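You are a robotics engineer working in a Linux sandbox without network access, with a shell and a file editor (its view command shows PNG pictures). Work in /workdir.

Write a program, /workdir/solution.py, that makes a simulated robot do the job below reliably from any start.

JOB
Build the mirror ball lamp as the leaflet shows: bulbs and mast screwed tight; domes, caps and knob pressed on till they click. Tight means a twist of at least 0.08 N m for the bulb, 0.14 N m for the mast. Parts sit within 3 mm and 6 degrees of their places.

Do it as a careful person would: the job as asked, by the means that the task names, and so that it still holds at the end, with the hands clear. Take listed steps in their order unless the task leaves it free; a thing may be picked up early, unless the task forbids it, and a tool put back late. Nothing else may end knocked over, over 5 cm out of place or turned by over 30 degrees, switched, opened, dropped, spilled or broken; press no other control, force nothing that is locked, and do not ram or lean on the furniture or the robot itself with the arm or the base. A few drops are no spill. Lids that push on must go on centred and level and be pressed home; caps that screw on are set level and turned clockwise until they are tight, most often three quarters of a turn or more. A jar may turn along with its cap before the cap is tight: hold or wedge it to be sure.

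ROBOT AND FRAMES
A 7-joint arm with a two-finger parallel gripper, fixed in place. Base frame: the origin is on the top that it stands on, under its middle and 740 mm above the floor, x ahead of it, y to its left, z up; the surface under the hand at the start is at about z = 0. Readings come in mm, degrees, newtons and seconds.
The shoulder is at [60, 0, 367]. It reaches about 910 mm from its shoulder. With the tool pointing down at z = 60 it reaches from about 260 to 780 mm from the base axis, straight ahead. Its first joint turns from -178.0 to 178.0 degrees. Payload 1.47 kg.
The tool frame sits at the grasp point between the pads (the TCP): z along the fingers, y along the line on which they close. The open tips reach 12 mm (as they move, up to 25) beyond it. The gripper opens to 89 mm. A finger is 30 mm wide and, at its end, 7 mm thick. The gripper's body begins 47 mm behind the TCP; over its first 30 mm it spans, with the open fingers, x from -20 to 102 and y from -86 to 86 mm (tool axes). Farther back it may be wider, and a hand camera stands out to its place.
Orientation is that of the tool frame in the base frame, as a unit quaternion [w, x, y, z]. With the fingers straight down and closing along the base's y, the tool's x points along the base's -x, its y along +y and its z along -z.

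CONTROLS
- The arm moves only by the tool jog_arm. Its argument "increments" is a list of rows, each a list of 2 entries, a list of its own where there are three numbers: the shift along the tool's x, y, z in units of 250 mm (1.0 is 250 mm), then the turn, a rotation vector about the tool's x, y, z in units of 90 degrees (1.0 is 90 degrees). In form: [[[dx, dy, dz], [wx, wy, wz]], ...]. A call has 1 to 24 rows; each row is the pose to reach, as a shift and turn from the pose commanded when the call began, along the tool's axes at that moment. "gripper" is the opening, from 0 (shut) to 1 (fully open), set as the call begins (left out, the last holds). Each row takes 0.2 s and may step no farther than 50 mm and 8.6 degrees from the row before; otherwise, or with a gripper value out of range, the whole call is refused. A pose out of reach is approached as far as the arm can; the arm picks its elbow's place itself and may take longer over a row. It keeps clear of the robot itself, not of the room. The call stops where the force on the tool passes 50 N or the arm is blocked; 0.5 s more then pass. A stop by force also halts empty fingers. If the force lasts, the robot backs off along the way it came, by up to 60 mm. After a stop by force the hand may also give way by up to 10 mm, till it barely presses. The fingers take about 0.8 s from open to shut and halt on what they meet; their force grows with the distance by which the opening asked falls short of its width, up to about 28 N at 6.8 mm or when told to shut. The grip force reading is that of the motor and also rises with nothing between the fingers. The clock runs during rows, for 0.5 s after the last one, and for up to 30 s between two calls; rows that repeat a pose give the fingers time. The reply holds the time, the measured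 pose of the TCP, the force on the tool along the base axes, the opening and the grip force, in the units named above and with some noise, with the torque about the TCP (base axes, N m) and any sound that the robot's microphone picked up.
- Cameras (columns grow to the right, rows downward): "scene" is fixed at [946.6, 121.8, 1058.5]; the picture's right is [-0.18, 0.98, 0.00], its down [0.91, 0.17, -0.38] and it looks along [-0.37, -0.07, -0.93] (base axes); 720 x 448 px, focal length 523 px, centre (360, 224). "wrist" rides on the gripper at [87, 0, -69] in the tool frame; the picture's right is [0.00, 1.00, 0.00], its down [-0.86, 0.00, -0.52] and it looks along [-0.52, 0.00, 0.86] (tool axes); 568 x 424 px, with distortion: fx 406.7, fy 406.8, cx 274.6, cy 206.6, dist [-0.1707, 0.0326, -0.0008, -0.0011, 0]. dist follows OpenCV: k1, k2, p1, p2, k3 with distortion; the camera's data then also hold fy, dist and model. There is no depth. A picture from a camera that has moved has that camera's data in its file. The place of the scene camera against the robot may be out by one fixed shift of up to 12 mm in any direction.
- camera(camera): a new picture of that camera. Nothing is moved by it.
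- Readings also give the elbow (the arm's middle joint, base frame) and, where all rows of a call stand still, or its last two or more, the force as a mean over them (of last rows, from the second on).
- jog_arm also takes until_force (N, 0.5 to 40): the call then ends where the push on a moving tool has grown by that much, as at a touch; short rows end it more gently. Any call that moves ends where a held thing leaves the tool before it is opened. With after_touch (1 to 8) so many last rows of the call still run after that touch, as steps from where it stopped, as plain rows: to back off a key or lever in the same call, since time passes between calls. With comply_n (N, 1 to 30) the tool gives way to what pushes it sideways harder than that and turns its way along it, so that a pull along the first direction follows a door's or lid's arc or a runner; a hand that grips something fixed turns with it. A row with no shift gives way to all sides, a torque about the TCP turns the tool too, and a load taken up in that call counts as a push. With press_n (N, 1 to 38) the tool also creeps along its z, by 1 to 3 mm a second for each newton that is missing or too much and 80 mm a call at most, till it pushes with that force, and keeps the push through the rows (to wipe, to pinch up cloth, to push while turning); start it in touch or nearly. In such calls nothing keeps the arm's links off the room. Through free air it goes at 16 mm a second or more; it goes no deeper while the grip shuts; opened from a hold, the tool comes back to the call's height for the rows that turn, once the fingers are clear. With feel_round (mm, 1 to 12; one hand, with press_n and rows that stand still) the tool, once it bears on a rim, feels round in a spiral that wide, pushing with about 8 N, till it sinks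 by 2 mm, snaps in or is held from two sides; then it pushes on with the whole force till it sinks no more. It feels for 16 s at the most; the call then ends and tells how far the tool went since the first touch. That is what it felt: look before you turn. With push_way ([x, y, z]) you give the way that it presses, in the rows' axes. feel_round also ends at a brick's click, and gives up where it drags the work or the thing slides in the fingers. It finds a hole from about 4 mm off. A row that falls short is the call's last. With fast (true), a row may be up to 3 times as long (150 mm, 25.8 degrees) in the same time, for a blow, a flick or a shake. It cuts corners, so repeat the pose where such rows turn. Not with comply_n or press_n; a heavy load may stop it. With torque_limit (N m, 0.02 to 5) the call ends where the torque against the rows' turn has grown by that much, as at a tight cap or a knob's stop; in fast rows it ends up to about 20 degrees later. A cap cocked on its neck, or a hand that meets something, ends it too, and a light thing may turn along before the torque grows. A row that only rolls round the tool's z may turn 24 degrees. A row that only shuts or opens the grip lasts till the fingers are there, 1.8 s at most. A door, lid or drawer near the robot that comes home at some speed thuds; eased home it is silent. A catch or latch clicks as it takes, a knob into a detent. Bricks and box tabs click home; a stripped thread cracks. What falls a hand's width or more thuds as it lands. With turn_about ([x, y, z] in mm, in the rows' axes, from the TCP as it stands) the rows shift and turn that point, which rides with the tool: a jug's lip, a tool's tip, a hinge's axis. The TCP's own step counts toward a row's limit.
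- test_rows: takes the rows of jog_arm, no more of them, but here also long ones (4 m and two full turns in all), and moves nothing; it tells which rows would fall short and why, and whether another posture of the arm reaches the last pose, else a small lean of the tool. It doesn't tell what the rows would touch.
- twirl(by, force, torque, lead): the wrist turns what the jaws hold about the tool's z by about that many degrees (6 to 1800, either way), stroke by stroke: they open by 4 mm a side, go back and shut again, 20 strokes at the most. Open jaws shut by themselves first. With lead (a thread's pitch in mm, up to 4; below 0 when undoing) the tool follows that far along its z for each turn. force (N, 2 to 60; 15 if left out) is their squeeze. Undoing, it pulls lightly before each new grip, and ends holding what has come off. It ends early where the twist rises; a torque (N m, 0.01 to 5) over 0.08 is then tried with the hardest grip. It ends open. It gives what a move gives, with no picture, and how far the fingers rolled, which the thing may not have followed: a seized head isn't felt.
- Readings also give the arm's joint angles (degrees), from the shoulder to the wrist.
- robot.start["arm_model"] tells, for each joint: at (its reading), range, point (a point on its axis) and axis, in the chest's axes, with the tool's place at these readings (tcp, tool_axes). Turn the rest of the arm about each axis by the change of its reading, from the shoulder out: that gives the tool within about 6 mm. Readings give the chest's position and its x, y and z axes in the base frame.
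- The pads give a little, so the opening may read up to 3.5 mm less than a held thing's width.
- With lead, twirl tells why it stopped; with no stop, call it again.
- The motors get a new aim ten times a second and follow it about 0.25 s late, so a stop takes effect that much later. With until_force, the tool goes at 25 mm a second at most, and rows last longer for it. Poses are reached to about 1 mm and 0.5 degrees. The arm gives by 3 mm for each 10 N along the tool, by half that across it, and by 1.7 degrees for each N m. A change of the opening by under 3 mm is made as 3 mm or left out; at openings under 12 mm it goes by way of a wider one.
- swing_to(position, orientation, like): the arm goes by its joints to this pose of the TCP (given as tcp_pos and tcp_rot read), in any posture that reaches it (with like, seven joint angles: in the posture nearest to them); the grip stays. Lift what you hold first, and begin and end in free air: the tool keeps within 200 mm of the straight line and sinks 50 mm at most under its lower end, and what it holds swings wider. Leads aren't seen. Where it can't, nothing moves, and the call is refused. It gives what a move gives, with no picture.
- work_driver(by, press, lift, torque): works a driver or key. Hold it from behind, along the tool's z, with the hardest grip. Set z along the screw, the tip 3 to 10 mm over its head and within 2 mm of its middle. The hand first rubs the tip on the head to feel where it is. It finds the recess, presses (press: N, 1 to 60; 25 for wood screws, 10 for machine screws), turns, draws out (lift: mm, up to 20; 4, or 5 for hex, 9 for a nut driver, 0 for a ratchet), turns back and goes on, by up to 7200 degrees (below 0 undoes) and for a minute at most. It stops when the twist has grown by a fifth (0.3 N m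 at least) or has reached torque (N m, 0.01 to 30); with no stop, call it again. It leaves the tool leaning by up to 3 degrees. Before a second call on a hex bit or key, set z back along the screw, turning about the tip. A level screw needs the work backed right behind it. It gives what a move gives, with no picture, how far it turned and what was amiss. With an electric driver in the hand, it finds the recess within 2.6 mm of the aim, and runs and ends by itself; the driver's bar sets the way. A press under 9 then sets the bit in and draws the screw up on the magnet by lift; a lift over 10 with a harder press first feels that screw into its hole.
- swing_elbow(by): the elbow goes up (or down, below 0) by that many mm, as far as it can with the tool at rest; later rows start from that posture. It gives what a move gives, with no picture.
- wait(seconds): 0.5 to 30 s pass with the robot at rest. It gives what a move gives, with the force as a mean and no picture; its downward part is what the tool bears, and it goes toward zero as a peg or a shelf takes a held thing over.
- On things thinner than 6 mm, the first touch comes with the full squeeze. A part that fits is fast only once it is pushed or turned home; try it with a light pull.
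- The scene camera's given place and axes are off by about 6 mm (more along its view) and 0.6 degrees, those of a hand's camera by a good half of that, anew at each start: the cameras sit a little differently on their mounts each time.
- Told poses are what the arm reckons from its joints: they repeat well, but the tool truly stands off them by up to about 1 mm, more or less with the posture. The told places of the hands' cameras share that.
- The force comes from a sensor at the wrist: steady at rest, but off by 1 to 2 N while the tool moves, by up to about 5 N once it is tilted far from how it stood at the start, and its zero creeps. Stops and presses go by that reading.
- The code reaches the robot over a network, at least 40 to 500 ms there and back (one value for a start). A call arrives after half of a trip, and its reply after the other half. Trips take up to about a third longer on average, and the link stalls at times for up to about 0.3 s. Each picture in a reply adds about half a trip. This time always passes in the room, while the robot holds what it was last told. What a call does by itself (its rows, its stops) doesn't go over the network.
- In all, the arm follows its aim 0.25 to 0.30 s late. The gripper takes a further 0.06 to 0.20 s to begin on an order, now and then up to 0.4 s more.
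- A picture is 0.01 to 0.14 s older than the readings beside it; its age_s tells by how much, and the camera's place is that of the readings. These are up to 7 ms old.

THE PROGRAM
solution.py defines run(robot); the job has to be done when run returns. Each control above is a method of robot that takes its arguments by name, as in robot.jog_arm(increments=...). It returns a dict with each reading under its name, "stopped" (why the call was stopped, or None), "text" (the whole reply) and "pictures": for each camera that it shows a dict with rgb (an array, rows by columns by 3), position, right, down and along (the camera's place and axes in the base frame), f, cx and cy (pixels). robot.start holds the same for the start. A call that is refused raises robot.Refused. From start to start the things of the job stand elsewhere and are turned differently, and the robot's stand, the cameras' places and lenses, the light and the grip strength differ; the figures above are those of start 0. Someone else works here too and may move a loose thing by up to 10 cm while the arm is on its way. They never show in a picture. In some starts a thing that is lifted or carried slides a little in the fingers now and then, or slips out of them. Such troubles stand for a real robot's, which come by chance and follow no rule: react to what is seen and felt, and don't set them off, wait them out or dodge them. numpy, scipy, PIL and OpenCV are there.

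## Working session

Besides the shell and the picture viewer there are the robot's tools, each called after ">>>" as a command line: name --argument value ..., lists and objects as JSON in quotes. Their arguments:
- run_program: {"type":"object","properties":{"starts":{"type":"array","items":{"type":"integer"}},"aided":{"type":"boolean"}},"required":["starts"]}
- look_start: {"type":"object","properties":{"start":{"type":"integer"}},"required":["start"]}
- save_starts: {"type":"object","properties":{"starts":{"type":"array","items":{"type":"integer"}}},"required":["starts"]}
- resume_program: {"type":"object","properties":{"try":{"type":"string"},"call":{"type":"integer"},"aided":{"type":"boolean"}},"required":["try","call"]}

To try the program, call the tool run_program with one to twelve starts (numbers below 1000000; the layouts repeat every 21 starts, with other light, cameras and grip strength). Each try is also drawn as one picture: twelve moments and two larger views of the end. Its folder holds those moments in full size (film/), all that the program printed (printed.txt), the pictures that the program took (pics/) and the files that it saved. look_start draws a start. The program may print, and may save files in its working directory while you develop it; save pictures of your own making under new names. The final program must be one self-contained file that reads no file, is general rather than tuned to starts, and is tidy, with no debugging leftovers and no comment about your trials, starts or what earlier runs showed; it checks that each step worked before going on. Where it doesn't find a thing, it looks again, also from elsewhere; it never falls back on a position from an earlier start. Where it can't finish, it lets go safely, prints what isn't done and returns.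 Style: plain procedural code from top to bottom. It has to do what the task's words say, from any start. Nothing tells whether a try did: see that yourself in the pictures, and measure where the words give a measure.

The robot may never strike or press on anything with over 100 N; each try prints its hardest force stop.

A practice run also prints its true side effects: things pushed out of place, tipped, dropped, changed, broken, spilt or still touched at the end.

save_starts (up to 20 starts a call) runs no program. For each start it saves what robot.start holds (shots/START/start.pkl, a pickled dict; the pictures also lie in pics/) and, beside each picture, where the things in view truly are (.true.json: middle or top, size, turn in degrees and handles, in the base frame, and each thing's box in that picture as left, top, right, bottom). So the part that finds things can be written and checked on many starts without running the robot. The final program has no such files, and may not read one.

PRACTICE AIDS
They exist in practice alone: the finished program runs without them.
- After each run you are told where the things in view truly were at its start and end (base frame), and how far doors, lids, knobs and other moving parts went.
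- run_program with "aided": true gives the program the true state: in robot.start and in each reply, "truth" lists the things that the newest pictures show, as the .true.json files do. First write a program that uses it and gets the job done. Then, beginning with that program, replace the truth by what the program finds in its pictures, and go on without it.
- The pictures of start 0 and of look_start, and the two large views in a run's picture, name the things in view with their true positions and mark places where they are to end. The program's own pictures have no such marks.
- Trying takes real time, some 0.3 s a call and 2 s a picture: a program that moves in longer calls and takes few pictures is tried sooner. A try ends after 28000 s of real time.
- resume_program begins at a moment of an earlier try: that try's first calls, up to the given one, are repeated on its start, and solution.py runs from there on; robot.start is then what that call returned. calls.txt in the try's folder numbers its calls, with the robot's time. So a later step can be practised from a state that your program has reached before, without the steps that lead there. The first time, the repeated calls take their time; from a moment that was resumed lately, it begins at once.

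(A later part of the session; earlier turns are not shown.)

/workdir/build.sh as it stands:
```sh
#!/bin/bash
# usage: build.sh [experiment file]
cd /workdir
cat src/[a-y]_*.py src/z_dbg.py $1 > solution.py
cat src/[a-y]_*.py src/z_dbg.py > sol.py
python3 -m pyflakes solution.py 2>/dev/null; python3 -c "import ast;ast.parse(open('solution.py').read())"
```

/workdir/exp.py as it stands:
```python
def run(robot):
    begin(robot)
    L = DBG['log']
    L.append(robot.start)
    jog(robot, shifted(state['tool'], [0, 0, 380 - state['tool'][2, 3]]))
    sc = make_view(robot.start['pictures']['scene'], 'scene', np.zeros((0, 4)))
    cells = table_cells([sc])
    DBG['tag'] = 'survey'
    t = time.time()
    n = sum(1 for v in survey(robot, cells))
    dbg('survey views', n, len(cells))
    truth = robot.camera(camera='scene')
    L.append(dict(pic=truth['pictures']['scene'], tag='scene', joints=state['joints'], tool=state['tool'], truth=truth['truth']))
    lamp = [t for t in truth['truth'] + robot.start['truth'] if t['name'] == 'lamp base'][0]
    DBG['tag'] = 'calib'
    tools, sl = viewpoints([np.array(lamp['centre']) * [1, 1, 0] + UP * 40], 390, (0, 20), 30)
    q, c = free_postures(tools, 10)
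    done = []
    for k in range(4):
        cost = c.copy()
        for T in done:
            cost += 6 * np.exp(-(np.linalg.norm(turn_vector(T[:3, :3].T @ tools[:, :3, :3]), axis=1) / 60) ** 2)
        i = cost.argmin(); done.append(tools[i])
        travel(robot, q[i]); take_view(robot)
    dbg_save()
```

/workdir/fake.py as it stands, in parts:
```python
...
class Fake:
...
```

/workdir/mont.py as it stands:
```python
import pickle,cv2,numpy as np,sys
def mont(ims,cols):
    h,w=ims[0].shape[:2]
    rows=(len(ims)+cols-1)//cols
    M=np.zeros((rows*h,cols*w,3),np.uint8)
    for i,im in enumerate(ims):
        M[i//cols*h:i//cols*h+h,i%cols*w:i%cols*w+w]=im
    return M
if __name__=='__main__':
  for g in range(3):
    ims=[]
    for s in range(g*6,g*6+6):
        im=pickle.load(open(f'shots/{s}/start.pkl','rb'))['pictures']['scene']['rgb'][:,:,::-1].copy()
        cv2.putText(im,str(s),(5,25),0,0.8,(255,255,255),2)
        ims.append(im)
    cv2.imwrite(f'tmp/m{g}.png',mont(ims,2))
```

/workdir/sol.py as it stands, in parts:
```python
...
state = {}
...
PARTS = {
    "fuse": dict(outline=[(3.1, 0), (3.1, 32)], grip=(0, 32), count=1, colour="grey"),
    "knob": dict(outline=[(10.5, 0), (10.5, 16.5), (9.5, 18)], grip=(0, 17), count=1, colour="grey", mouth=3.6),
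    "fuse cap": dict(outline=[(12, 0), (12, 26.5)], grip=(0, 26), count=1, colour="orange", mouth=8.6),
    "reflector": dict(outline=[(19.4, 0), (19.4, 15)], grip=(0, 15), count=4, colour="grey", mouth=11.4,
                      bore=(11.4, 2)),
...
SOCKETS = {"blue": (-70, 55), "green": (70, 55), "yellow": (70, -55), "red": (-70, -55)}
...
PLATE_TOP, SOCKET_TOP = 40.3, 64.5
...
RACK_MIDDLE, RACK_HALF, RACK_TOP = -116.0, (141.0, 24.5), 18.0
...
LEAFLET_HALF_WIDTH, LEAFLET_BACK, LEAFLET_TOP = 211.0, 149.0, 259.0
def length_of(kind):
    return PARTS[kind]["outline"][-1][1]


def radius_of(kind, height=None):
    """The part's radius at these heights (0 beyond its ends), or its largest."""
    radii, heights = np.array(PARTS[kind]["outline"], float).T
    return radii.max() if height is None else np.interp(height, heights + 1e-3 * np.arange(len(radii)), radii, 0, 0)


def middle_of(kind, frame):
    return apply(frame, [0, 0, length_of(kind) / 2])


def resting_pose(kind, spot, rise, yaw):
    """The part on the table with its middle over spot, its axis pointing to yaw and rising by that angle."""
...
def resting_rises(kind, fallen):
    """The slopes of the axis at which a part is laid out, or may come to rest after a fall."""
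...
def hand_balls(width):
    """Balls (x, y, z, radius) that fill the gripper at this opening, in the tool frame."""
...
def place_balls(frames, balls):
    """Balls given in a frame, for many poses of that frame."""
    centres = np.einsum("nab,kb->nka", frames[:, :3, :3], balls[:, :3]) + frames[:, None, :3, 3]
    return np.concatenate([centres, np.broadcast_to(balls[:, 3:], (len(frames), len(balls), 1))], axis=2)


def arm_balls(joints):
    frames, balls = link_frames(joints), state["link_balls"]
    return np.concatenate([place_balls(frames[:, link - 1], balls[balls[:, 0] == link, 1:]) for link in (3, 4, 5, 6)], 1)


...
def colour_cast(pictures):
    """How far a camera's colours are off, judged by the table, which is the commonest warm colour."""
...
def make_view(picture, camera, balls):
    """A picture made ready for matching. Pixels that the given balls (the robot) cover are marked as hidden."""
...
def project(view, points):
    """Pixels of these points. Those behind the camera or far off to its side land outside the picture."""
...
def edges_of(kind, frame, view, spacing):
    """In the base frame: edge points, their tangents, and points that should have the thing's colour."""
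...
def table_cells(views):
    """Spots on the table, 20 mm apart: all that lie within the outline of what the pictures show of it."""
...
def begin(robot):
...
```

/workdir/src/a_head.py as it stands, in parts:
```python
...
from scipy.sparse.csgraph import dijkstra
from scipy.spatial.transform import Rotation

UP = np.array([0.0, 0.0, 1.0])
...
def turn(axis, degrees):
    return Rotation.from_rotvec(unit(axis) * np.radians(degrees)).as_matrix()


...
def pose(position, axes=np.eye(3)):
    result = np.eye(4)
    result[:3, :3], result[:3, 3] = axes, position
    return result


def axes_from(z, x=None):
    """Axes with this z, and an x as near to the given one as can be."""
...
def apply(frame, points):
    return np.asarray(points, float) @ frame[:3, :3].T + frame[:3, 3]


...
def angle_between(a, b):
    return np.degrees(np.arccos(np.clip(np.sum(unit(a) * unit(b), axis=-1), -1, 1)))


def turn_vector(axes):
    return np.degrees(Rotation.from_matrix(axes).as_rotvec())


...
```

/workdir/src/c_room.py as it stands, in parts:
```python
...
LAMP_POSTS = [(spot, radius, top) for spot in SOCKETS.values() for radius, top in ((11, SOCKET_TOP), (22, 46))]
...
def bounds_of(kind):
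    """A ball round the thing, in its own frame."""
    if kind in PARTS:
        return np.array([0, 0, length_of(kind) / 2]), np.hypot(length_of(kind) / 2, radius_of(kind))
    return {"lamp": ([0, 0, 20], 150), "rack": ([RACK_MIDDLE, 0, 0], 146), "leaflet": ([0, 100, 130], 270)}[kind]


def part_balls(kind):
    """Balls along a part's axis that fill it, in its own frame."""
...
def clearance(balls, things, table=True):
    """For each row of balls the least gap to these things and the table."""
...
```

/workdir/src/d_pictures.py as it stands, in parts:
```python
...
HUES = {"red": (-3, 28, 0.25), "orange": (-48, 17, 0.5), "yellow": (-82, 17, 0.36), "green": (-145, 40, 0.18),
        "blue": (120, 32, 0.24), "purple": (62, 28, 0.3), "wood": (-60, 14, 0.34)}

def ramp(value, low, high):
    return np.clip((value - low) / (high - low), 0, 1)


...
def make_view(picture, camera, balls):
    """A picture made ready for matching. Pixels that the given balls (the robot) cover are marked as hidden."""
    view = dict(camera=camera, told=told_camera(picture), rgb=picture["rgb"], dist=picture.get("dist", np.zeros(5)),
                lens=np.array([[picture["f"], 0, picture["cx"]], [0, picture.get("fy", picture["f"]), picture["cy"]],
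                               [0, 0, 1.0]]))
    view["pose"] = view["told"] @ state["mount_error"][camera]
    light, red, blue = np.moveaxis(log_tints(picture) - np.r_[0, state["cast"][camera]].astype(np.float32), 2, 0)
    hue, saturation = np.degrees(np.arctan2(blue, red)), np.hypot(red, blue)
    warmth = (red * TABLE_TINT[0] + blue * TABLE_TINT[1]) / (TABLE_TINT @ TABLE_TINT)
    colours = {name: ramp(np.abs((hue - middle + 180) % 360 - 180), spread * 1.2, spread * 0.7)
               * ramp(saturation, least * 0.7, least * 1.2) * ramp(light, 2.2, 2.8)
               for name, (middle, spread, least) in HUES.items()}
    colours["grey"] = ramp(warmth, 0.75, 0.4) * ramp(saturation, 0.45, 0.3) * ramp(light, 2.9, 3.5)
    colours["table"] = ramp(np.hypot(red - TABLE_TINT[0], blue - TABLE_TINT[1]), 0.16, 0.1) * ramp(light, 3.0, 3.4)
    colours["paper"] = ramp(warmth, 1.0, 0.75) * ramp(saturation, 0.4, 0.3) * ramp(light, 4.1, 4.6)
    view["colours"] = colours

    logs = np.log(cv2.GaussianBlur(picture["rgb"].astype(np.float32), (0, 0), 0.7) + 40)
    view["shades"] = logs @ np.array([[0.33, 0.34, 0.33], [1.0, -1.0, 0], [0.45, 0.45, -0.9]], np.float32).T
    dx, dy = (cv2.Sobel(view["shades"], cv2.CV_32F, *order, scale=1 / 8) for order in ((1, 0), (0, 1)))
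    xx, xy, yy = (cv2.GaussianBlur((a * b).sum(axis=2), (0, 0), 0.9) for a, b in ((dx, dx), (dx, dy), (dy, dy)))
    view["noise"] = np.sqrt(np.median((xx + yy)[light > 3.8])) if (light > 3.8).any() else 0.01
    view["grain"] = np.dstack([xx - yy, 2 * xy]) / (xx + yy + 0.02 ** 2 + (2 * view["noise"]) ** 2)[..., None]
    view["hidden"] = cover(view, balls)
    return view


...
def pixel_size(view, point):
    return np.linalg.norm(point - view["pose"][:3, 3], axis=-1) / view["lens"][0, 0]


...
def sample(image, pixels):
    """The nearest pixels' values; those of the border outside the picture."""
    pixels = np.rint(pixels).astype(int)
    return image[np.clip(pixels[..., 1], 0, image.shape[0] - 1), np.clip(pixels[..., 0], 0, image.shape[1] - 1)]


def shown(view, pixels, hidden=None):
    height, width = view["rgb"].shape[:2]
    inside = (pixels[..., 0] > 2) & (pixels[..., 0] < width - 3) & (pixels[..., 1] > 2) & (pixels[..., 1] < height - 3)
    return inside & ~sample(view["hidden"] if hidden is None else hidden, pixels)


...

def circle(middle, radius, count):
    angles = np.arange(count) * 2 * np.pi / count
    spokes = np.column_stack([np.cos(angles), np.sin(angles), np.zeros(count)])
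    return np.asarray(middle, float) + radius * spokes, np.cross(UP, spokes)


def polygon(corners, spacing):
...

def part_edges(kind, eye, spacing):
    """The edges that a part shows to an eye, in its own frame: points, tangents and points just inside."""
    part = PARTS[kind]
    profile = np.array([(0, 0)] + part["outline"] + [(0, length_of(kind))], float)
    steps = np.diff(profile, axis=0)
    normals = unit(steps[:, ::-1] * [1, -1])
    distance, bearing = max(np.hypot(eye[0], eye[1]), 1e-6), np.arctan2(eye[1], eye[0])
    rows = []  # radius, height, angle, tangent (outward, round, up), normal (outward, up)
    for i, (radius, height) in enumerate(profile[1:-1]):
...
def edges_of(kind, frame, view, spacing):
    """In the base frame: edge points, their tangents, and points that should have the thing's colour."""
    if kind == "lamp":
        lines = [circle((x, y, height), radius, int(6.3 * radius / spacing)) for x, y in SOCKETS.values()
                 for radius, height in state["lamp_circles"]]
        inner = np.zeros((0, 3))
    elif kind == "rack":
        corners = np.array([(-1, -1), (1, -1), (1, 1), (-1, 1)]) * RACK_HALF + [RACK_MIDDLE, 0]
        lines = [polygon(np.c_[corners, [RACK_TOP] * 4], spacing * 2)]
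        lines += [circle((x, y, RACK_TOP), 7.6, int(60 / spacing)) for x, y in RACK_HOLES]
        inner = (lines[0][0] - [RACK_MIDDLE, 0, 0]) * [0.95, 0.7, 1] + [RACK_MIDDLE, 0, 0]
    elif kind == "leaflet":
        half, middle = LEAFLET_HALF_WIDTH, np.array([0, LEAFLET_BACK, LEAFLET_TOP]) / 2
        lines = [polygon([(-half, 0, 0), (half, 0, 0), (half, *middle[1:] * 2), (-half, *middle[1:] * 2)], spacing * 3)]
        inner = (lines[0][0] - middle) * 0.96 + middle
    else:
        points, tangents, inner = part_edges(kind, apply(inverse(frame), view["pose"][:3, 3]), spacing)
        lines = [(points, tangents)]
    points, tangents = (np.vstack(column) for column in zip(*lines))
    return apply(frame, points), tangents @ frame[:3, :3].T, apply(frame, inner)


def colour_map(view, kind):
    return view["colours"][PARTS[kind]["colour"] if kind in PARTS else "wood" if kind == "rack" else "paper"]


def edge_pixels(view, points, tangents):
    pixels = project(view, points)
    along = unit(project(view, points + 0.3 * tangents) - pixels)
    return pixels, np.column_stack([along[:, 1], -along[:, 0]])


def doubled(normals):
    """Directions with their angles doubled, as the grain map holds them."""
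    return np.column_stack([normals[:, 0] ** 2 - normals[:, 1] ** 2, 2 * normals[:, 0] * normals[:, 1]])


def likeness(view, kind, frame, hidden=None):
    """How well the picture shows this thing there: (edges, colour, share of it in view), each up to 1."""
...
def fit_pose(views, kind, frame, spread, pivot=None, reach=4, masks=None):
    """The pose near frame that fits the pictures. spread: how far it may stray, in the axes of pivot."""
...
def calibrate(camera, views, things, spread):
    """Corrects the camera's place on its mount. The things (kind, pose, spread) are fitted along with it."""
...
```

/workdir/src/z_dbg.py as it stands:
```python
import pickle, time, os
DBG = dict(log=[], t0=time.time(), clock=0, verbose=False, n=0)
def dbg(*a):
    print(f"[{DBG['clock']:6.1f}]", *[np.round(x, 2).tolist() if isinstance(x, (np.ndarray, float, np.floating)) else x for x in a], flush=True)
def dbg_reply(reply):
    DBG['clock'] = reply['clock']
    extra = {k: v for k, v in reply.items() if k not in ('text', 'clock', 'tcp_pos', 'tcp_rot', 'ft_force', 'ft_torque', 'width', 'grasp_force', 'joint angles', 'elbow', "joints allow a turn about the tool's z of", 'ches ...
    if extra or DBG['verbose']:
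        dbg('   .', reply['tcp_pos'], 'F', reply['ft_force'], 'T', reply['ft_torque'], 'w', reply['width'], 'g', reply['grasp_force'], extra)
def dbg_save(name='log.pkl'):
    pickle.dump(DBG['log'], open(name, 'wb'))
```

View /workdir/tmp/o.png

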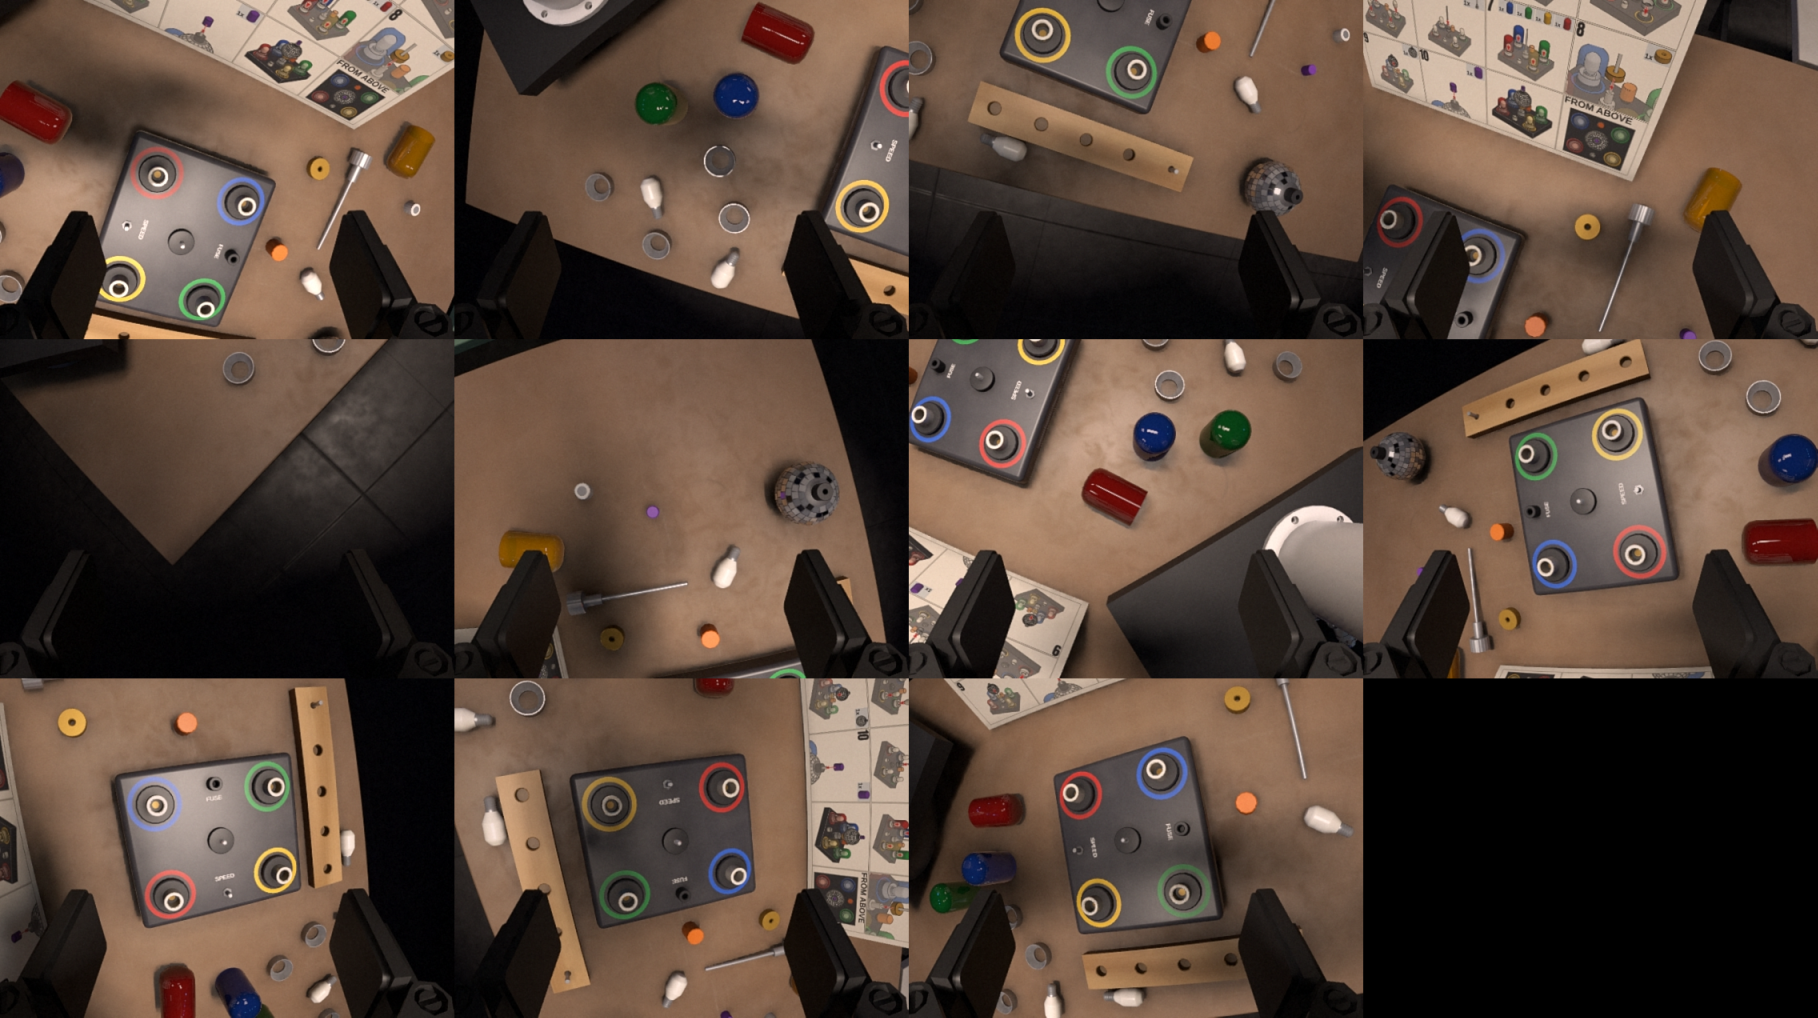

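```bash
cd /workdir && cat runs/009_start11/calls.txt; cat > tmp/t1.py <<'E'
import sys; sys.path.insert(0,'.')
import fake,solution as S,numpy as np
S.dbg_save=lambda *a:None
r=fake.Fake(S,11)
o=r.swing_to
def sw(position,orientation,like):
    print(np.round(position),np.round(like)); return o(position,orientation,like)
r.swing_to=sw
print(r.q)
S.run(r)
E
python3 tmp/t1.py | head -12; python3 - <<'E'
import pickle,glob,numpy as np
for n in (3,16,19):
    L=pickle.load(open(glob.glob(f'/workdir/runs/00[89]_start{n}/log.pkl')[0],'rb'))
    for e in L[1:]: print(n,e['tag'],e['joints'].round())
E
```

```text
1 1.2 s jog_arm
2 6.2 s swing_to
3 7.5 s swing_to
4 8.0 s camera
5 9.7 s swing_to
6 11.6 s swing_to
7 12.1 s camera
[  78.5  -43.4  -63.5  124.6  -38.5   80.7 -149.9]
[ 467. -129.  369.] [-20. -26.  -1. 144.  16.  39. -66.]
[ 467. -129.  319.] [-18. -22.  -2. 149.  19.  30. -70.]
[ 467. -129.  369.] [-20. -26.  -1. 144.  16.  39. -66.]
[260. 101. 326.] [  1. -60.  -5. 165.  28.  77. -99.]
[ 207. -249.  369.] [ -74.  -45.   -4.  151.   25.   70. -120.]
[ 207. -249.  319.] [ -73.  -43.   -4.  158.   26.   62. -123.]
[ 207. -249.  369.] [ -74.  -45.   -4.  151.   25.   70. -120.]
[666. -40. 326.] [-16.  12.   9. 112.  30.  35. -60.]
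[666. -40. 376.] [-16.   9.   8. 108.  27.  41. -56.]
[314. 441. 326.] [  43.   12.    5.  106.   31.   72. -115.]
[652.  87. 332.] [ -1.  16.   4. 100.  19.  54. -65.]
3 survey [-21.  20.  -7. 102. -36.  88. 134.]
3 survey [ -1.   5.   6. 111. -13.  93. 158.]
3 survey [-53.  24. -17. 100. -48.  60. 109.]
3 survey [-49.  39. -10.  73. -16.  44.  44.]
3 survey [-114.   -0.  -12.  118.   -4.   89.  140.]
3 survey [ 44. -39.   7. 156. -31.  60.  94.]
3 survey [-12.  11.  -4. 104. -21.  88. 139.]
3 survey [-96.  35.   2.  81.   3.  33.  -7.]
3 scene [-96.  35.   2.  81.   3.  33.  -7.]
3 calib [-56.   0.   2. 120.   6.  49. -27.]
3 calib [-57.  -3.  -1. 121. -12.  63.  98.]
3 calib [ -49.   29.    1.   78.    3.   99. -132.]
3 calib [ -94.   19.    2.  106.   41.   89. -136.]
16 survey [  28.  -13.   -1.  134.   29.   65. -142.]
16 survey [   5.  -15.   -1.  132.    3.   89. -142.]
16 survey [  -6.   26.    9.   85.   19.   84. -157.]
16 survey [  22.   54.   12.   49.   31.  101. -119.]
16 survey [ -52.   10.   -1.  105.    4.   91. -140.]
16 survey [38. 32. -0. 85. -7. 32. 13.]
16 survey [ 77. -53.   7. 161. -24.  84. 115.]
16 scene [ 77. -53.   7. 161. -24.  84. 115.]
16 calib [ 51. -24.   5. 149. -41.  59. 144.]
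16 calib [ 49.  -9.  -1. 134. -32.  42.  33.]
16 calib [ 16.  17.  -2.  96.   9.  92. 156.]
16 calib [ 10.  39.   7.  68.  22.  99. -99.]
19 survey [  9.   5.   0. 111.   3.  90. 154.]
19 survey [ 62.  55.  -6.  42. -18.  69.  29.]
19 survey [-13. -30.   2. 148. -26.  72.  84.]
19 survey [110.  26.  -3.  84. -19.  95. 141.]
19 survey [ 39.  15.  -8. 106. -34.  49.  82.]
19 survey [ 53.  -2.  11. 129. -34.  31.  60.]
19 survey [ 56. -58.   2. 162. -22.  87.  86.]
19 survey [ 66.  31.  -7.  86. -19.  38.  43.]
19 scene [ 66.  31.  -7.  86. -19.  38.  43.]
19 calib [ 45.   0.  -6. 120. -19.  56.  46.]
19 calib [ 22.   2.   1. 114.  -2.  80. 140.]
19 calib [ 31.   7.  -0. 109.  14.  73. -91.]
19 calib [ 68.  31.  -7.  87. -31.  98. 126.]Exception ignored on flushing sys.stdout:
BrokenPipeError: [Errno 32] Broken pipe
```

View /workdir/runs/009_start11/film/11_13s.png

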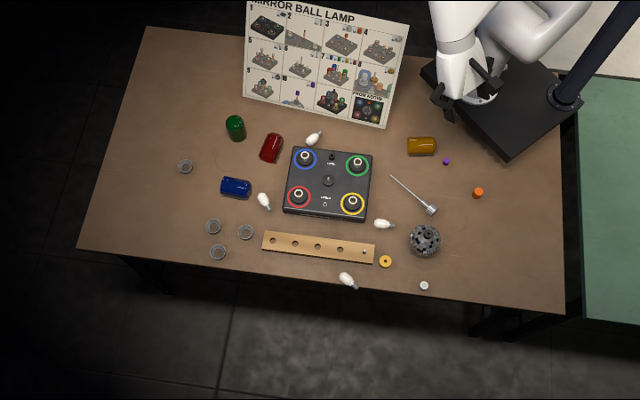

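```bash
cd /workdir && cat > off.py <<'E'
"""Offline helpers: rebuild views from logs."""
import pickle,glob,json,sys,time,numpy as np,cv2
import sol as S
from mont import mont
class R: pass
def load(path):
    L=pickle.load(open(path,'rb')); r=R(); r.start=L[0]; S.begin(r); return L
def logs(n): return glob.glob(f'/workdir/runs/00[89]_start{n}/log.pkl')[0]
def view_of(e):
    S.state.update(tool=e['tool'],joints=e['joints'],width=e.get('width',88.9))
    balls=S.place_balls(e['tool'][None],S.hand_balls(S.state['width']))[0]
    if e['tag']=='scene': return S.make_view(e['pic'],'scene',np.vstack([balls,S.arm_balls(e['joints'][None])[0]]))
    return S.make_view(e['pic'],'wrist',balls)
def truth(L):
    out=[]
    for t in L[0].get('truth',[])+[t for e in L[1:] for t in e.get('truth',[])]:
        if not any(o['name']==t['name'] and np.linalg.norm(np.subtract(o['centre'],t['centre']))<3 for o in out): out.append(t)
    return out
PAL=dict(red=(0,0,255),orange=(0,128,255),yellow=(0,255,255),green=(0,255,0),blue=(255,0,0),purple=(255,0,200),grey=(200,200,200))
def colour_picture(v,names=PAL):
    im=np.zeros(v['rgb'].shape,np.float32)
    for k in names: im+=v['colours'][k][...,None]*np.array(PAL.get(k,(255,255,255)))
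    im[v['hidden']]*=0.4; im[v['hidden']]+=30
    return np.clip(im,0,255).astype(np.uint8)
def draw(v,things,scale=1,im=None,col=(0,255,0)):
    if im is None: im=cv2.resize(v['rgb'][:,:,::-1],None,fx=scale,fy=scale,interpolation=cv2.INTER_CUBIC)
    for kind,T in things:
        if T is None: continue
        for p in S.project(v,S.edges_of(kind,T,v,3 if scale<2 else 1.5)[0]):
            x,y=np.rint((p+.5)*scale-.5).astype(int)
            if 0<=x<im.shape[1] and 0<=y<im.shape[0]: im[y,x]=col
    return im
E
cat > tmp/v4.py <<'E'
import sys; sys.path.insert(0,'.')
from off import *
ims=[]
for n in map(int,sys.argv[1:]):
    L=load(logs(n)); S.state['cast']['wrist']=S.colour_cast([e['pic'] for e in L[1:] if e['tag']=='survey'])
    print(n,S.state['cast'], S.colour_cast([L[0]['pictures']['wrist']]))
    for e in (L[3],L[-2]):
        v=view_of(e); ims+=[v['rgb'][:,:,::-1],colour_picture(v),np.dstack([v['colours'][k]*255 for k in('paper','table','wood')]).astype(np.uint8)]
cv2.imwrite('tmp/o.png',cv2.resize(mont(ims,6),None,fx=0.55,fy=0.55,interpolation=cv2.INTER_AREA))
E
python3 tmp/v4.py 16 15 9 12 4 19
```

```text
16 {'scene': array([-0.02269358,  0.0347683 ]), 'wrist': array([ 0.07075745, -0.022754  ])} [ 0.07485348 -0.03059583]
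15 {'scene': array([-0.11250967,  0.0409462 ]), 'wrist': array([ 0.03592449, -0.00745397])} [ 0.04519087 -0.01864176]
9 {'scene': array([-0.00274891,  0.01909108]), 'wrist': array([-0.01732224,  0.01320977])} [-0.02353519  0.02308149]
12 {'scene': array([ 0.06029135, -0.05021744]), 'wrist': array([0.0078898 , 0.01204033])} [0.01498705 0.0009429 ]
4 {'scene': array([ 0.0094791 , -0.00523548]), 'wrist': array([0.00939041, 0.00429673])} [ 0.02108341 -0.01334553]
19 {'scene': array([ 0.04962164, -0.02834849]), 'wrist': array([ 0.01433879, -0.020438  ])} [ 0.0065723  -0.00690751]
```

View /workdir/tmp/o.png

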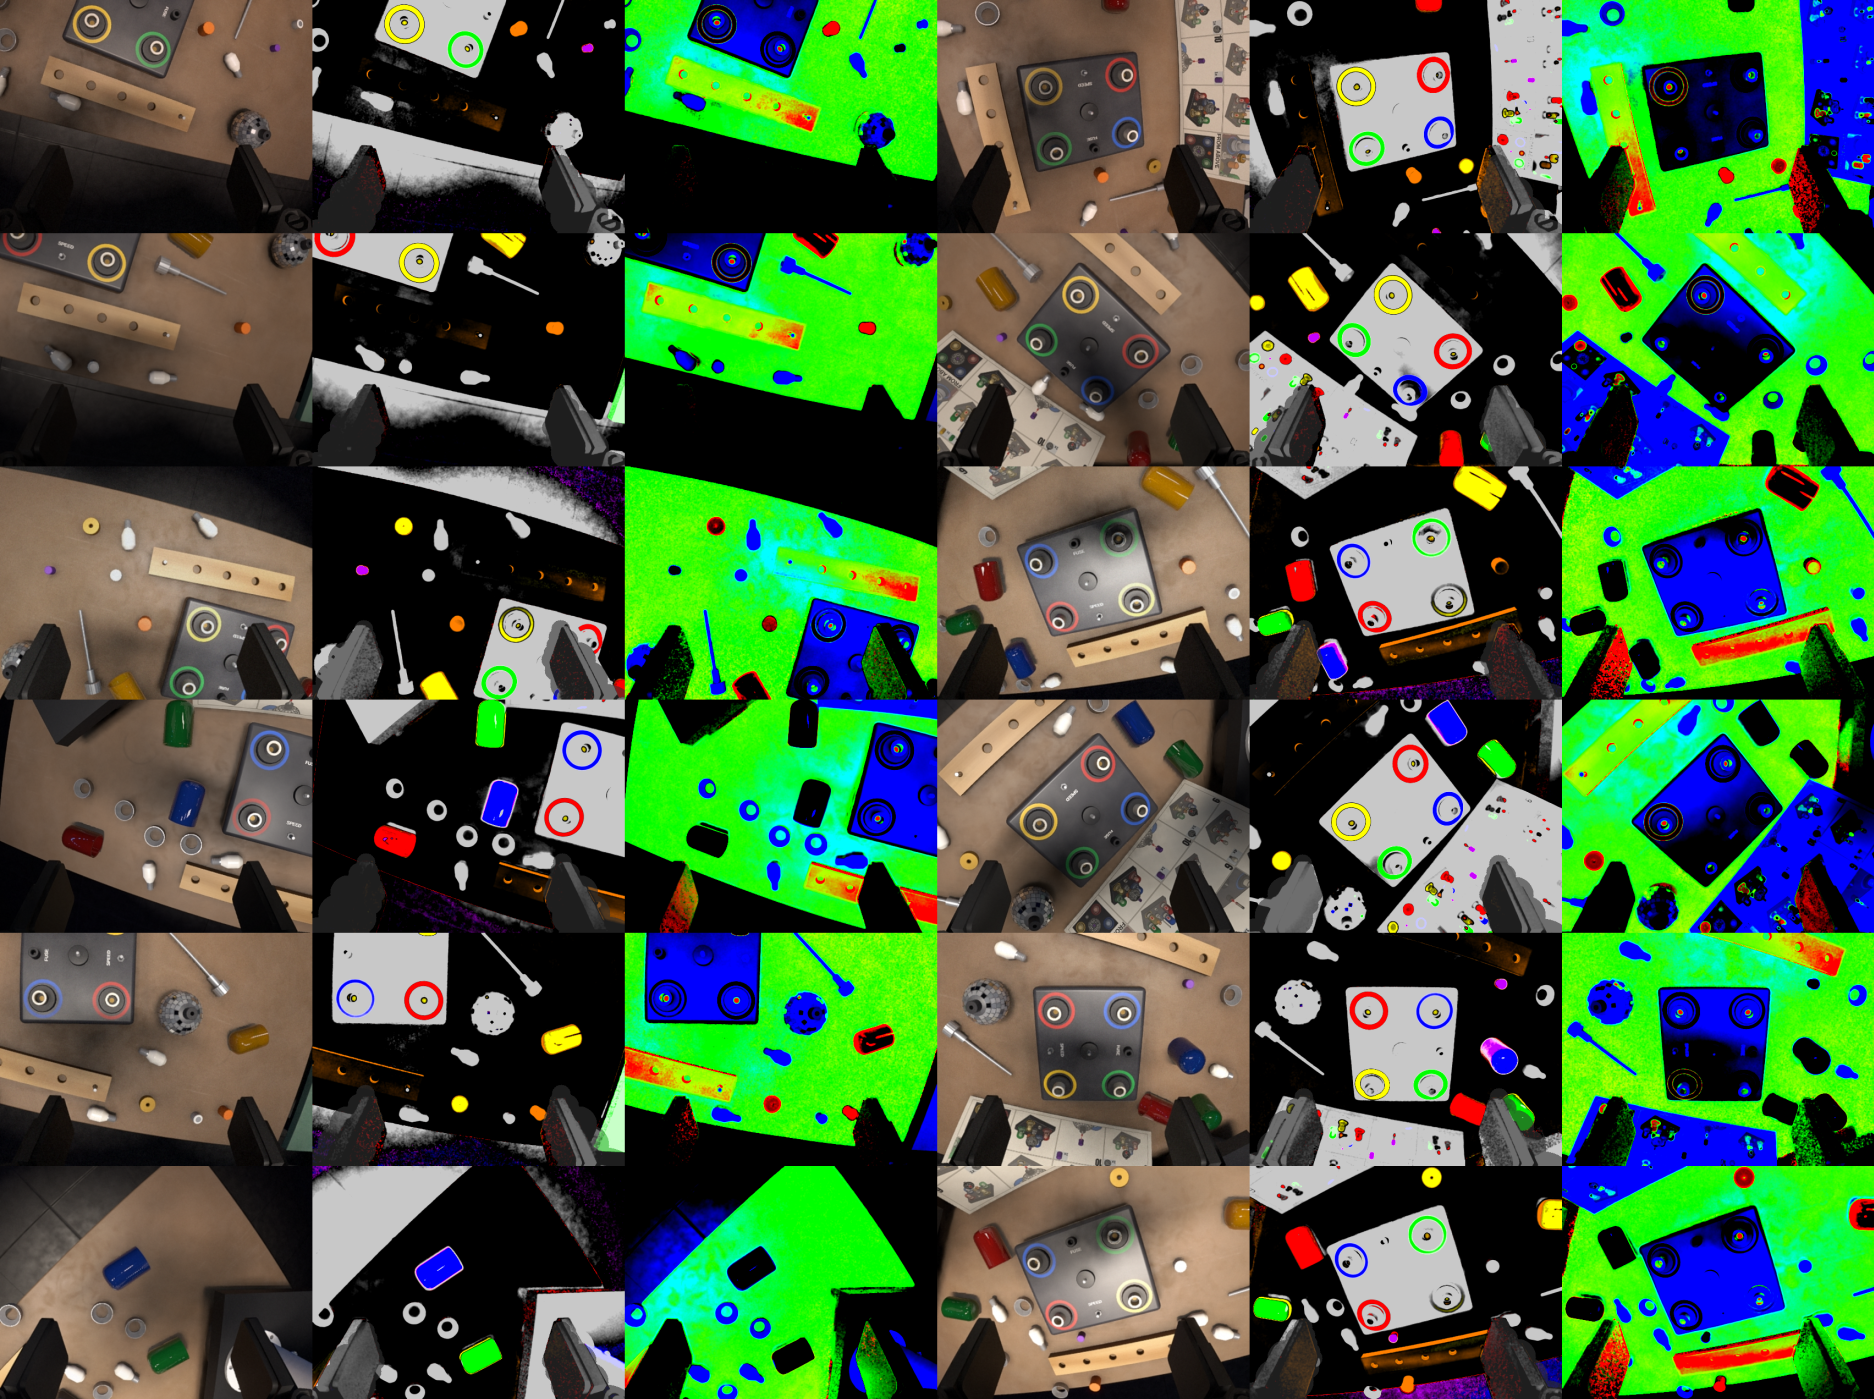

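```bash
cd /workdir && python3 - <<'E'
p='src/d_pictures.py'; s=open(p).read()
s=s.replace(''', "purple": (62, 28, 0.3), "wood": (-60, 14, 0.34)}''',''', "purple": (62, 28, 0.3), "tan": (-52, 24, 0.17)}''')
s=s.replace('''    view["colours"] = colours
''','''    tan = colours["tan"] * ramp(saturation, 0.7, 0.55) + 1e-4
    around = cv2.blur(light * tan, (121, 121)) / cv2.blur(tan, (121, 121))
    colours["wood"] = tan * ramp(light - around, 0.06, 0.2)
    view["colours"] = {name: colour.astype(np.float32) for name, colour in colours.items()}
''')
s=s.replace('''for radius, height in state["lamp_circles"]]''','''for radius, height in LAMP_CIRCLES]''')
s=s.replace('''def circle(middle, radius, count):''','''LAMP_CIRCLES = [(31, PLATE_TOP), (25.3, PLATE_TOP), (11, SOCKET_TOP), (7.1, SOCKET_TOP)]


def circle(middle, radius, count):''')
s=s.replace('''def part_edges(kind, eye, spacing):''','''def block(middle, half, top, foot=0.0):
    """Points along the upper and lower edges of a box."""
    corners = np.array([(-1, -1), (1, -1), (1, 1), (-1, 1)]) * half + middle
    return np.vstack([polygon(np.c_[corners, [height] * 4], 24)[0] for height in (foot, top)]
                     + [np.c_[corners, [height] * 4] for height in (foot, top)])


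def pieces_of(kind):
    """Convex pieces that make up a thing, each as points in the thing's frame."""
    if kind == "lamp":
        return [block((0, 0), (110, 95), PLATE_TOP)] + [
            np.vstack([circle((*spot, height), radius, 12)[0] for height in (PLATE_TOP, top)])
            for spot, radius, top in LAMP_POSTS]
    if kind == "rack":
        return [block((RACK_MIDDLE, 0), RACK_HALF, RACK_TOP)]
    if kind == "leaflet":
        top = np.linspace((-LEAFLET_HALF_WIDTH, LEAFLET_BACK, LEAFLET_TOP), (LEAFLET_HALF_WIDTH, LEAFLET_BACK, LEAFLET_TOP), 20)
        return [np.vstack([block((0, 90), (LEAFLET_HALF_WIDTH, 90), 0), top])]
    if kind == "stand":
        return [block((-20, 35), (152, 177), 100, 60)] + [
            np.vstack([circle((0, 0, height), radius, 24)[0] for height in heights])
            for radius, heights in ((102, (0, 60)), (70, (100, 300)))]
    rings = [circle((0, 0, height), radius, 20)[0] for radius, height in PARTS[kind]["outline"]]
    return [np.vstack(pair) for pair in zip(rings, rings[1:])]


def silhouettes(view, things, margin=1):
    """The mask of the pixels that these things cover, and so many more round them."""
    mask = np.zeros(view["rgb"].shape[:2], np.uint8)
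    for thing in things:
        for piece in pieces_of(thing["kind"]):
            points = apply(thing["pose"], piece)
            points = points[(points - view["pose"][:3, 3]) @ view["pose"][:3, 2] > 15]
            if len(points) > 2:
                cv2.fillConvexPoly(mask, cv2.convexHull(np.rint(project(view, points)).astype(np.int32)), 1)
    return cv2.dilate(mask, np.ones((2 * margin + 1,) * 2)) > 0


def part_edges(kind, eye, spacing):''')
open(p,'w').write(s)
E
cat > src/e_finding.py <<'E'
# ---------------------------------------------------------------- finding things in pictures

CELL = 4.0
STAND = dict(kind="stand", pose=np.eye(4))
ON_TABLE = np.array([8, 8, 0.7, 0.2, 0.2, 8])  # How far a fit may stray: freely along the table, hardly off it.


def marks_of(kind):
    """What a big thing shows from above: (colour, height, spots in its frame, weight)."""
    if kind == "lamp":
        return [(colour, PLATE_TOP, circle((*spot, 0), radius, count)[0], weight / 4) for colour, spot in SOCKETS.items()
                for radius, count, weight in ((28, 12, 1), (38, 6, -1))]
    if kind == "rack":
        corners = np.array([(-1, -1, 0), (1, -1, 0), (1, 1, 0), (-1, 1, 0)])
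        return [("wood", RACK_TOP, polygon(corners * [RACK_HALF[0] + more, RACK_HALF[1] + more, 0], 18)[0]
                 + [RACK_MIDDLE, 0, 0], weight) for more, weight in ((-6, 1), (6, -1))]
    marks = []
    for share in (0.05, 0.3, 0.55, 0.8):
        across = np.array([-1, -0.96, -0.5, 0, 0.5, 0.96, 1]) * (LEAFLET_HALF_WIDTH - 8)
        beside = np.array([-1, 1]) * (LEAFLET_HALF_WIDTH + 10)
        marks += [("paper", share * LEAFLET_TOP, np.c_[xs, 0 * xs + share * LEAFLET_BACK, 0 * xs], weight)
                  for xs, weight in ((across, 0.25), (beside, -0.12))]
    return marks + [("paper", 0, np.c_[across, 0 * across - 10, 0 * across], -0.4)]


def overhead(views, colour, points):
    """How much of this colour the pictures show at these points, on average."""
    total, count = np.zeros(points.shape[:-1], np.float32), np.zeros(points.shape[:-1], np.float32)
    for view in views:
        pixels = project(view, points)
        seen = shown(view, pixels)
        total += seen * sample(view["colours"][colour], pixels)
        count += seen
    return total / np.maximum(count, 1)


def locate_big(views, kind):
    """The pose of the lamp, the rack or the leaflet, and how well its marks match there."""
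    low, high = state["table"][:, :2].min(axis=0) - 60, state["table"][:, :2].max(axis=0) + 60
    xs, ys = np.meshgrid(np.arange(low[0], high[0], CELL), np.arange(low[1], high[1], CELL), indexing="ij")
    marks, border = marks_of(kind), 70
    layers = {(colour, height): np.pad(overhead(views, colour, np.dstack([xs, ys, 0 * xs + height])), border)
              for colour, height in {mark[:2] for mark in marks}}
    best, frame = -np.inf, None
    for yaw in range(0, 360, 3):
        score = np.zeros(xs.shape, np.float32)
        for colour, height, spots, weight in marks:
            for i, j in np.rint(spots @ turn(UP, yaw).T / CELL).astype(int)[:, :2] + border:
                score += layers[colour, height][i:i + xs.shape[0], j:j + xs.shape[1]] * (weight / len(spots))
        if score.max() > best:
            best, frame = score.max(), pose([xs.flat[score.argmax()], ys.flat[score.argmax()], 0], turn(UP, yaw))
    frame = fit_pose(views, kind, frame, ON_TABLE, pose(apply(frame, bounds_of(kind)[0]) * [1, 1, 0]), reach=6)
    if kind == "rack":
        other = frame @ pose([2 * RACK_MIDDLE, 0, 0], turn(UP, 180))
        frame = max(frame, other, key=lambda way: sum(np.prod(likeness(view, kind, way)[::2]) for view in views))
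    return frame, best


def ground_points(view, pixels, height):
    """Where the rays of these pixels meet the level plane at this height."""
    rays = cv2.undistortPoints(np.asarray(pixels, float).reshape(-1, 1, 2), view["lens"], np.array(view["dist"], float))
    rays = np.c_[rays[:, 0], np.ones(len(rays))] @ view["pose"][:3, :3].T
    return view["pose"][:3, 3] + rays * (height - view["pose"][2, 3]) / np.minimum(rays[:, 2:], -0.05)


def over_table(points, margin=0.0):
    """Whether these points are above the table, or at most that far beyond its edge."""
    edges = ConvexHull(state["table"][:, :2]).equations
    return (points[..., :2] @ edges[:, :2].T + edges[:, 2]).max(axis=-1) < margin


def scan(view, kind, rise, hidden, wanted):
    """Rough poses at which the picture seems to show the part resting at this rise, best first.

    wanted(points) tells which places count.
    """
    height = middle_of(kind, resting_pose(kind, (0, 0), rise, 0))[2]
    size = pixel_size(view, ground_points(view, view["lens"][:2, 2], height)[0])
    colour = colour_map(view, kind)
    hollow = max(PARTS[kind].get("bore", (0,))[0], 2) / size
    gate = cv2.morphologyEx(((colour > 0.5) & ~hidden).astype(np.uint8), cv2.MORPH_OPEN, np.ones((3, 3)))
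    gate = (cv2.dilate(gate, np.ones((2 * int(hollow) + 1,) * 2)) > 0) & ~hidden
    stride = max(2, round(min(radius_of(kind) / 6, 3) / size))
    pixels = np.argwhere(gate[::stride, ::stride])[:, ::-1] * stride
    if not len(pixels):
        return []
    spots = ground_points(view, pixels, height)
    pixels, spots = pixels[wanted(spots)], spots[wanted(spots)]
    grain = cv2.GaussianBlur(view["grain"], (0, 0), 0.6 * stride)
    layers = np.dstack([grain * 1.5, cv2.GaussianBlur(colour, (0, 0), 1), np.ones_like(colour)]) * ~hidden[..., None]
    layers[[0, -1]] = layers[:, [0, -1]] = 0
    yaws = [0] if abs(rise) == 90 else np.linspace(0, 360, int(max(length_of(kind), 50) * 0.55), endpoint=False)
    scores, best_yaws = np.full(len(pixels), -np.inf), np.zeros(len(pixels))
    tiles = pixels // 64 @ [1, 100]
    for tile in np.unique(tiles):
        inside = np.flatnonzero(tiles == tile)
        spot = spots[inside].mean(axis=0)
        for yaw in yaws:
            spacing = (length_of(kind) + 2 * radius_of(kind)) / 22
            points, tangents, inner = edges_of(kind, resting_pose(kind, spot, rise, yaw), view, spacing)
            edges, normals = edge_pixels(view, points, tangents)
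            shifts = (pixels[inside] - project(view, spot))[:, None]
            on_edges, on_inner = sample(layers, edges + shifts), sample(layers, project(view, inner) + shifts)
            score = ((on_edges[..., :2] * doubled(normals)).sum(axis=(1, 2)) / (on_edges[..., 3].sum(axis=1) + 0.2 * len(edges))
                     + 0.6 * on_inner[..., 2].sum(axis=1) / (on_inner[..., 3].sum(axis=1) + 0.2 * len(inner)))
            better = score > scores[inside]
            scores[inside[better]], best_yaws[inside[better]] = score[better], yaw
    found = []
    while len(scores) and scores.max() > 0.6 and len(found) < 3 + PARTS[kind]["count"]:
        best = scores.argmax()
        found.append((scores[best], resting_pose(kind, spots[best], rise, best_yaws[best])))
        scores[np.linalg.norm(spots - spots[best], axis=1) < max(radius_of(kind), length_of(kind) / 3)] = 0
    return found


def fit_resting(views, masks, kind, frame):
    """Fits a part that rests on the table, and tells how well the pictures then show it."""
    upright = abs(frame[2, 2]) > 0.95
    pivot = pose(middle_of(kind, frame), np.eye(3) if upright else axes_from(UP, frame[:3, 2]))
    spread = [6, 6, 0.7, 0.3, 0.3, 0.01] if upright else [6, 6, 1.0, 0.01, 3 if kind == "bulb" else 0.5, 10]
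    size = min(pixel_size(view, pivot[:3, 3]) for view in views)
    frame = fit_pose(views, kind, frame, spread, pivot, np.clip(4 / size, 3, 9), masks)
    return frame, match(views, masks, kind, frame)


def match(views, masks, kind, frame):
    """One number for how well the pictures show the part there; the best two pictures count."""
    marks = np.array([likeness(view, kind, frame, mask) for view, mask in zip(views, masks)])
    scores = np.sort(marks[:, 0] * (0.4 + 0.6 * ramp(marks[:, 1], 0.2, 0.8)) * ramp(marks[:, 2], 0.1, 0.6))[::-1]
    return scores[0] if (marks[:, 2] > 0.7).sum() < 2 else 0.7 * scores[0] + 0.3 * scores[1]


def detect(views, kind, known, wanted, fallen):
    """The poses at which the pictures show parts of this kind apart from the known things, with their match."""
    masks = [view["hidden"] | silhouettes(view, known + [STAND], 2) for view in views]
    rough = [guess for view, mask in zip(views, masks) for rise in resting_rises(kind, fallen)
             for guess in scan(view, kind, rise, mask, wanted)]
    fitted = []
    for _, frame in sorted(rough, key=lambda guess: -guess[0])[:10 + 8 * PARTS[kind]["count"]]:
        if any(np.linalg.norm(apply(frame, [0, 0, 20]) - apply(other, [0, 0, 20])) < 3
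               and angle_between(frame[:3, 2], other[:3, 2]) < 8 for other, _ in fitted):
            continue
        seeing = [i for i, view in enumerate(views) if likeness(view, kind, frame, masks[i])[2] > 0.3]
        if seeing:
            fitted.append(fit_resting([views[i] for i in seeing], [masks[i] for i in seeing], kind, frame))
    found = []
    for frame, score in sorted(fitted, key=lambda fit: -fit[1]):
        core = place_balls(frame[None], part_balls(kind) * [1, 1, 1, 0.5])
        if clearance(core, known + [dict(kind=kind, pose=other) for other, _ in found], table=False)[0] > 0:
            found.append((frame, score))
    return found


E
sed -i 's/^from scipy.spatial.transform import Rotation/from scipy.spatial import ConvexHull\nfrom scipy.spatial.transform import Rotation/' src/a_head.py
./build.sh exp.py
cat > t_big.py <<'E'
from off import *
for n in map(int,sys.argv[1:]):
    L=load(logs(n)); t0=time.time()
    S.state['cast']['wrist']=S.colour_cast([e['pic'] for e in L[1:] if e['tag']=='survey'])
    V=[view_of(e) for e in L[1:] if e['tag']=='survey']; C=[view_of(e) for e in L[1:] if e['tag']=='calib']
    sc=view_of([e for e in L[1:] if e['tag']=='scene'][0])
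    S.state['table']=S.table_cells(V+[sc]); t1=time.time()
    out={}
    for k in('lamp','rack','leaflet'):
        out[k]=S.locate_big(V+([sc] if k=='leaflet' else []),k)
    t2=time.time()
    tr=truth(L); lamp=[t for t in tr if t['name']=='lamp base'][0]; fu=[t for t in tr if t['name']=='fuse'][0]
    e0=out['lamp'][0][:2,3]-lamp['centre'][:2]
    C=[v for v in V+C if S.likeness(v,'lamp',out['lamp'][0])[2]>0.2]
    T=S.calibrate('wrist',C,[('lamp',out['lamp'][0],[8,8,1,.2,.2,3])],[4,4,4,.6,.6,.6])[0]
    for v in V: v['pose']=v['told']@S.state['mount_error']['wrist']
    m=S.state['mount_error']['wrist']
    print(n,'scores',[round(float(out[k][1]),2) for k in out],'lamp err',e0.round(1),'cal',(T[:3,3]-[*lamp['centre'][:2],0]).round(1),'yaw',round(np.degrees(np.arctan2(T[1,0],T[0,0]))-lamp['yaw'],1),'fuse',(out['rack'][0][:2,3]-fu['centre'][:2]).round(1),'mount',m[:3,3].round(1),S.turn_vector(m[:3,:3]).round(2),'t',round(t1-t0,1),round(t2-t1,1),round(time.time()-t2,1),flush=True)
    out['lamp']=(T,0)
    pickle.dump((out,m,S.state['table']),open(f'tmp/big{n}.pkl','wb'))
    cv2.imwrite(f'tmp/big{n}.png',draw(sc,[(k,out[k][0]) for k in out],col=(0,0,255)))
E
(python3 t_big.py 0 1 2 3 4 5 6 7 8 9 > tmp/a.txt & python3 t_big.py 10 12 13 14 15 16 17 18 19 20 > tmp/b.txt; wait) ; cat tmp/a.txt tmp/b.txt
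```

```text
0 scores [0.5, 0.75, 0.63] lamp err [-4.6  3.1] cal [-3.8  3.1 -2.7] yaw 0.3 fuse [-1.5  2.5] mount [ 0.8 -1.1 -0.7] [-0.14 -0.06 -0.17] t 1.5 3.0 0.5
1 scores [0.93, 0.78, 0.79] lamp err [-0.9  1.5] cal [-0.6  0.7 -0.1] yaw -0.0 fuse [-3.9 -1.3] mount [-2.3 -0.1  1.5] [-0.14  0.36 -0.16] t 1.5 2.2 0.3
2 scores [0.89, 0.69, 0.78] lamp err [ 0.8 -1.1] cal [ 1.4  0.1 -0.2] yaw -0.5 fuse [-1.8 -3.7] mount [0.4 0.8 3.7] [0.32 0.03 0.08] t 1.1 2.1 0.3
3 scores [0.66, 0.69, 0.72] lamp err [-0.2 -7.2] cal [-0.7 -4.3 -0.5] yaw 0.2 fuse [ 0.3 -7.7] mount [ 0.3 -1.4 -0.9] [-0.35  0.31  0.29] t 1.2 1.7 0.3
4 scores [0.8, 0.83, 0.85] lamp err [ 3.2 -3.1] cal [-0.2  0.  -0.4] yaw 0.4 fuse [-3.  -7.6] mount [ 0.1 -4.1 -4.4] [ 0.21 -0.12 -0.42] t 1.1 2.8 0.4Traceback (most recent call last):
  File "/workdir/t_big.py", line 12, in <module>
    tr=truth(L); lamp=[t for t in tr if t['name']=='lamp base'][0]; fu=[t for t in tr if t['name']=='fuse'][0]
                                                                       ~~~~~~~~~~~~~~~~~~~~~~~~~~~~~~~~~~~~^^^
IndexError: list index out of range
Traceback (most recent call last):
  File "/workdir/t_big.py", line 12, in <module>
    tr=truth(L); lamp=[t for t in tr if t['name']=='lamp base'][0]; fu=[t for t in tr if t['name']=='fuse'][0]
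                                                                       ~~~~~~~~~~~~~~~~~~~~~~~~~~~~~~~~~~~~^^^
IndexError: list index out of range
```

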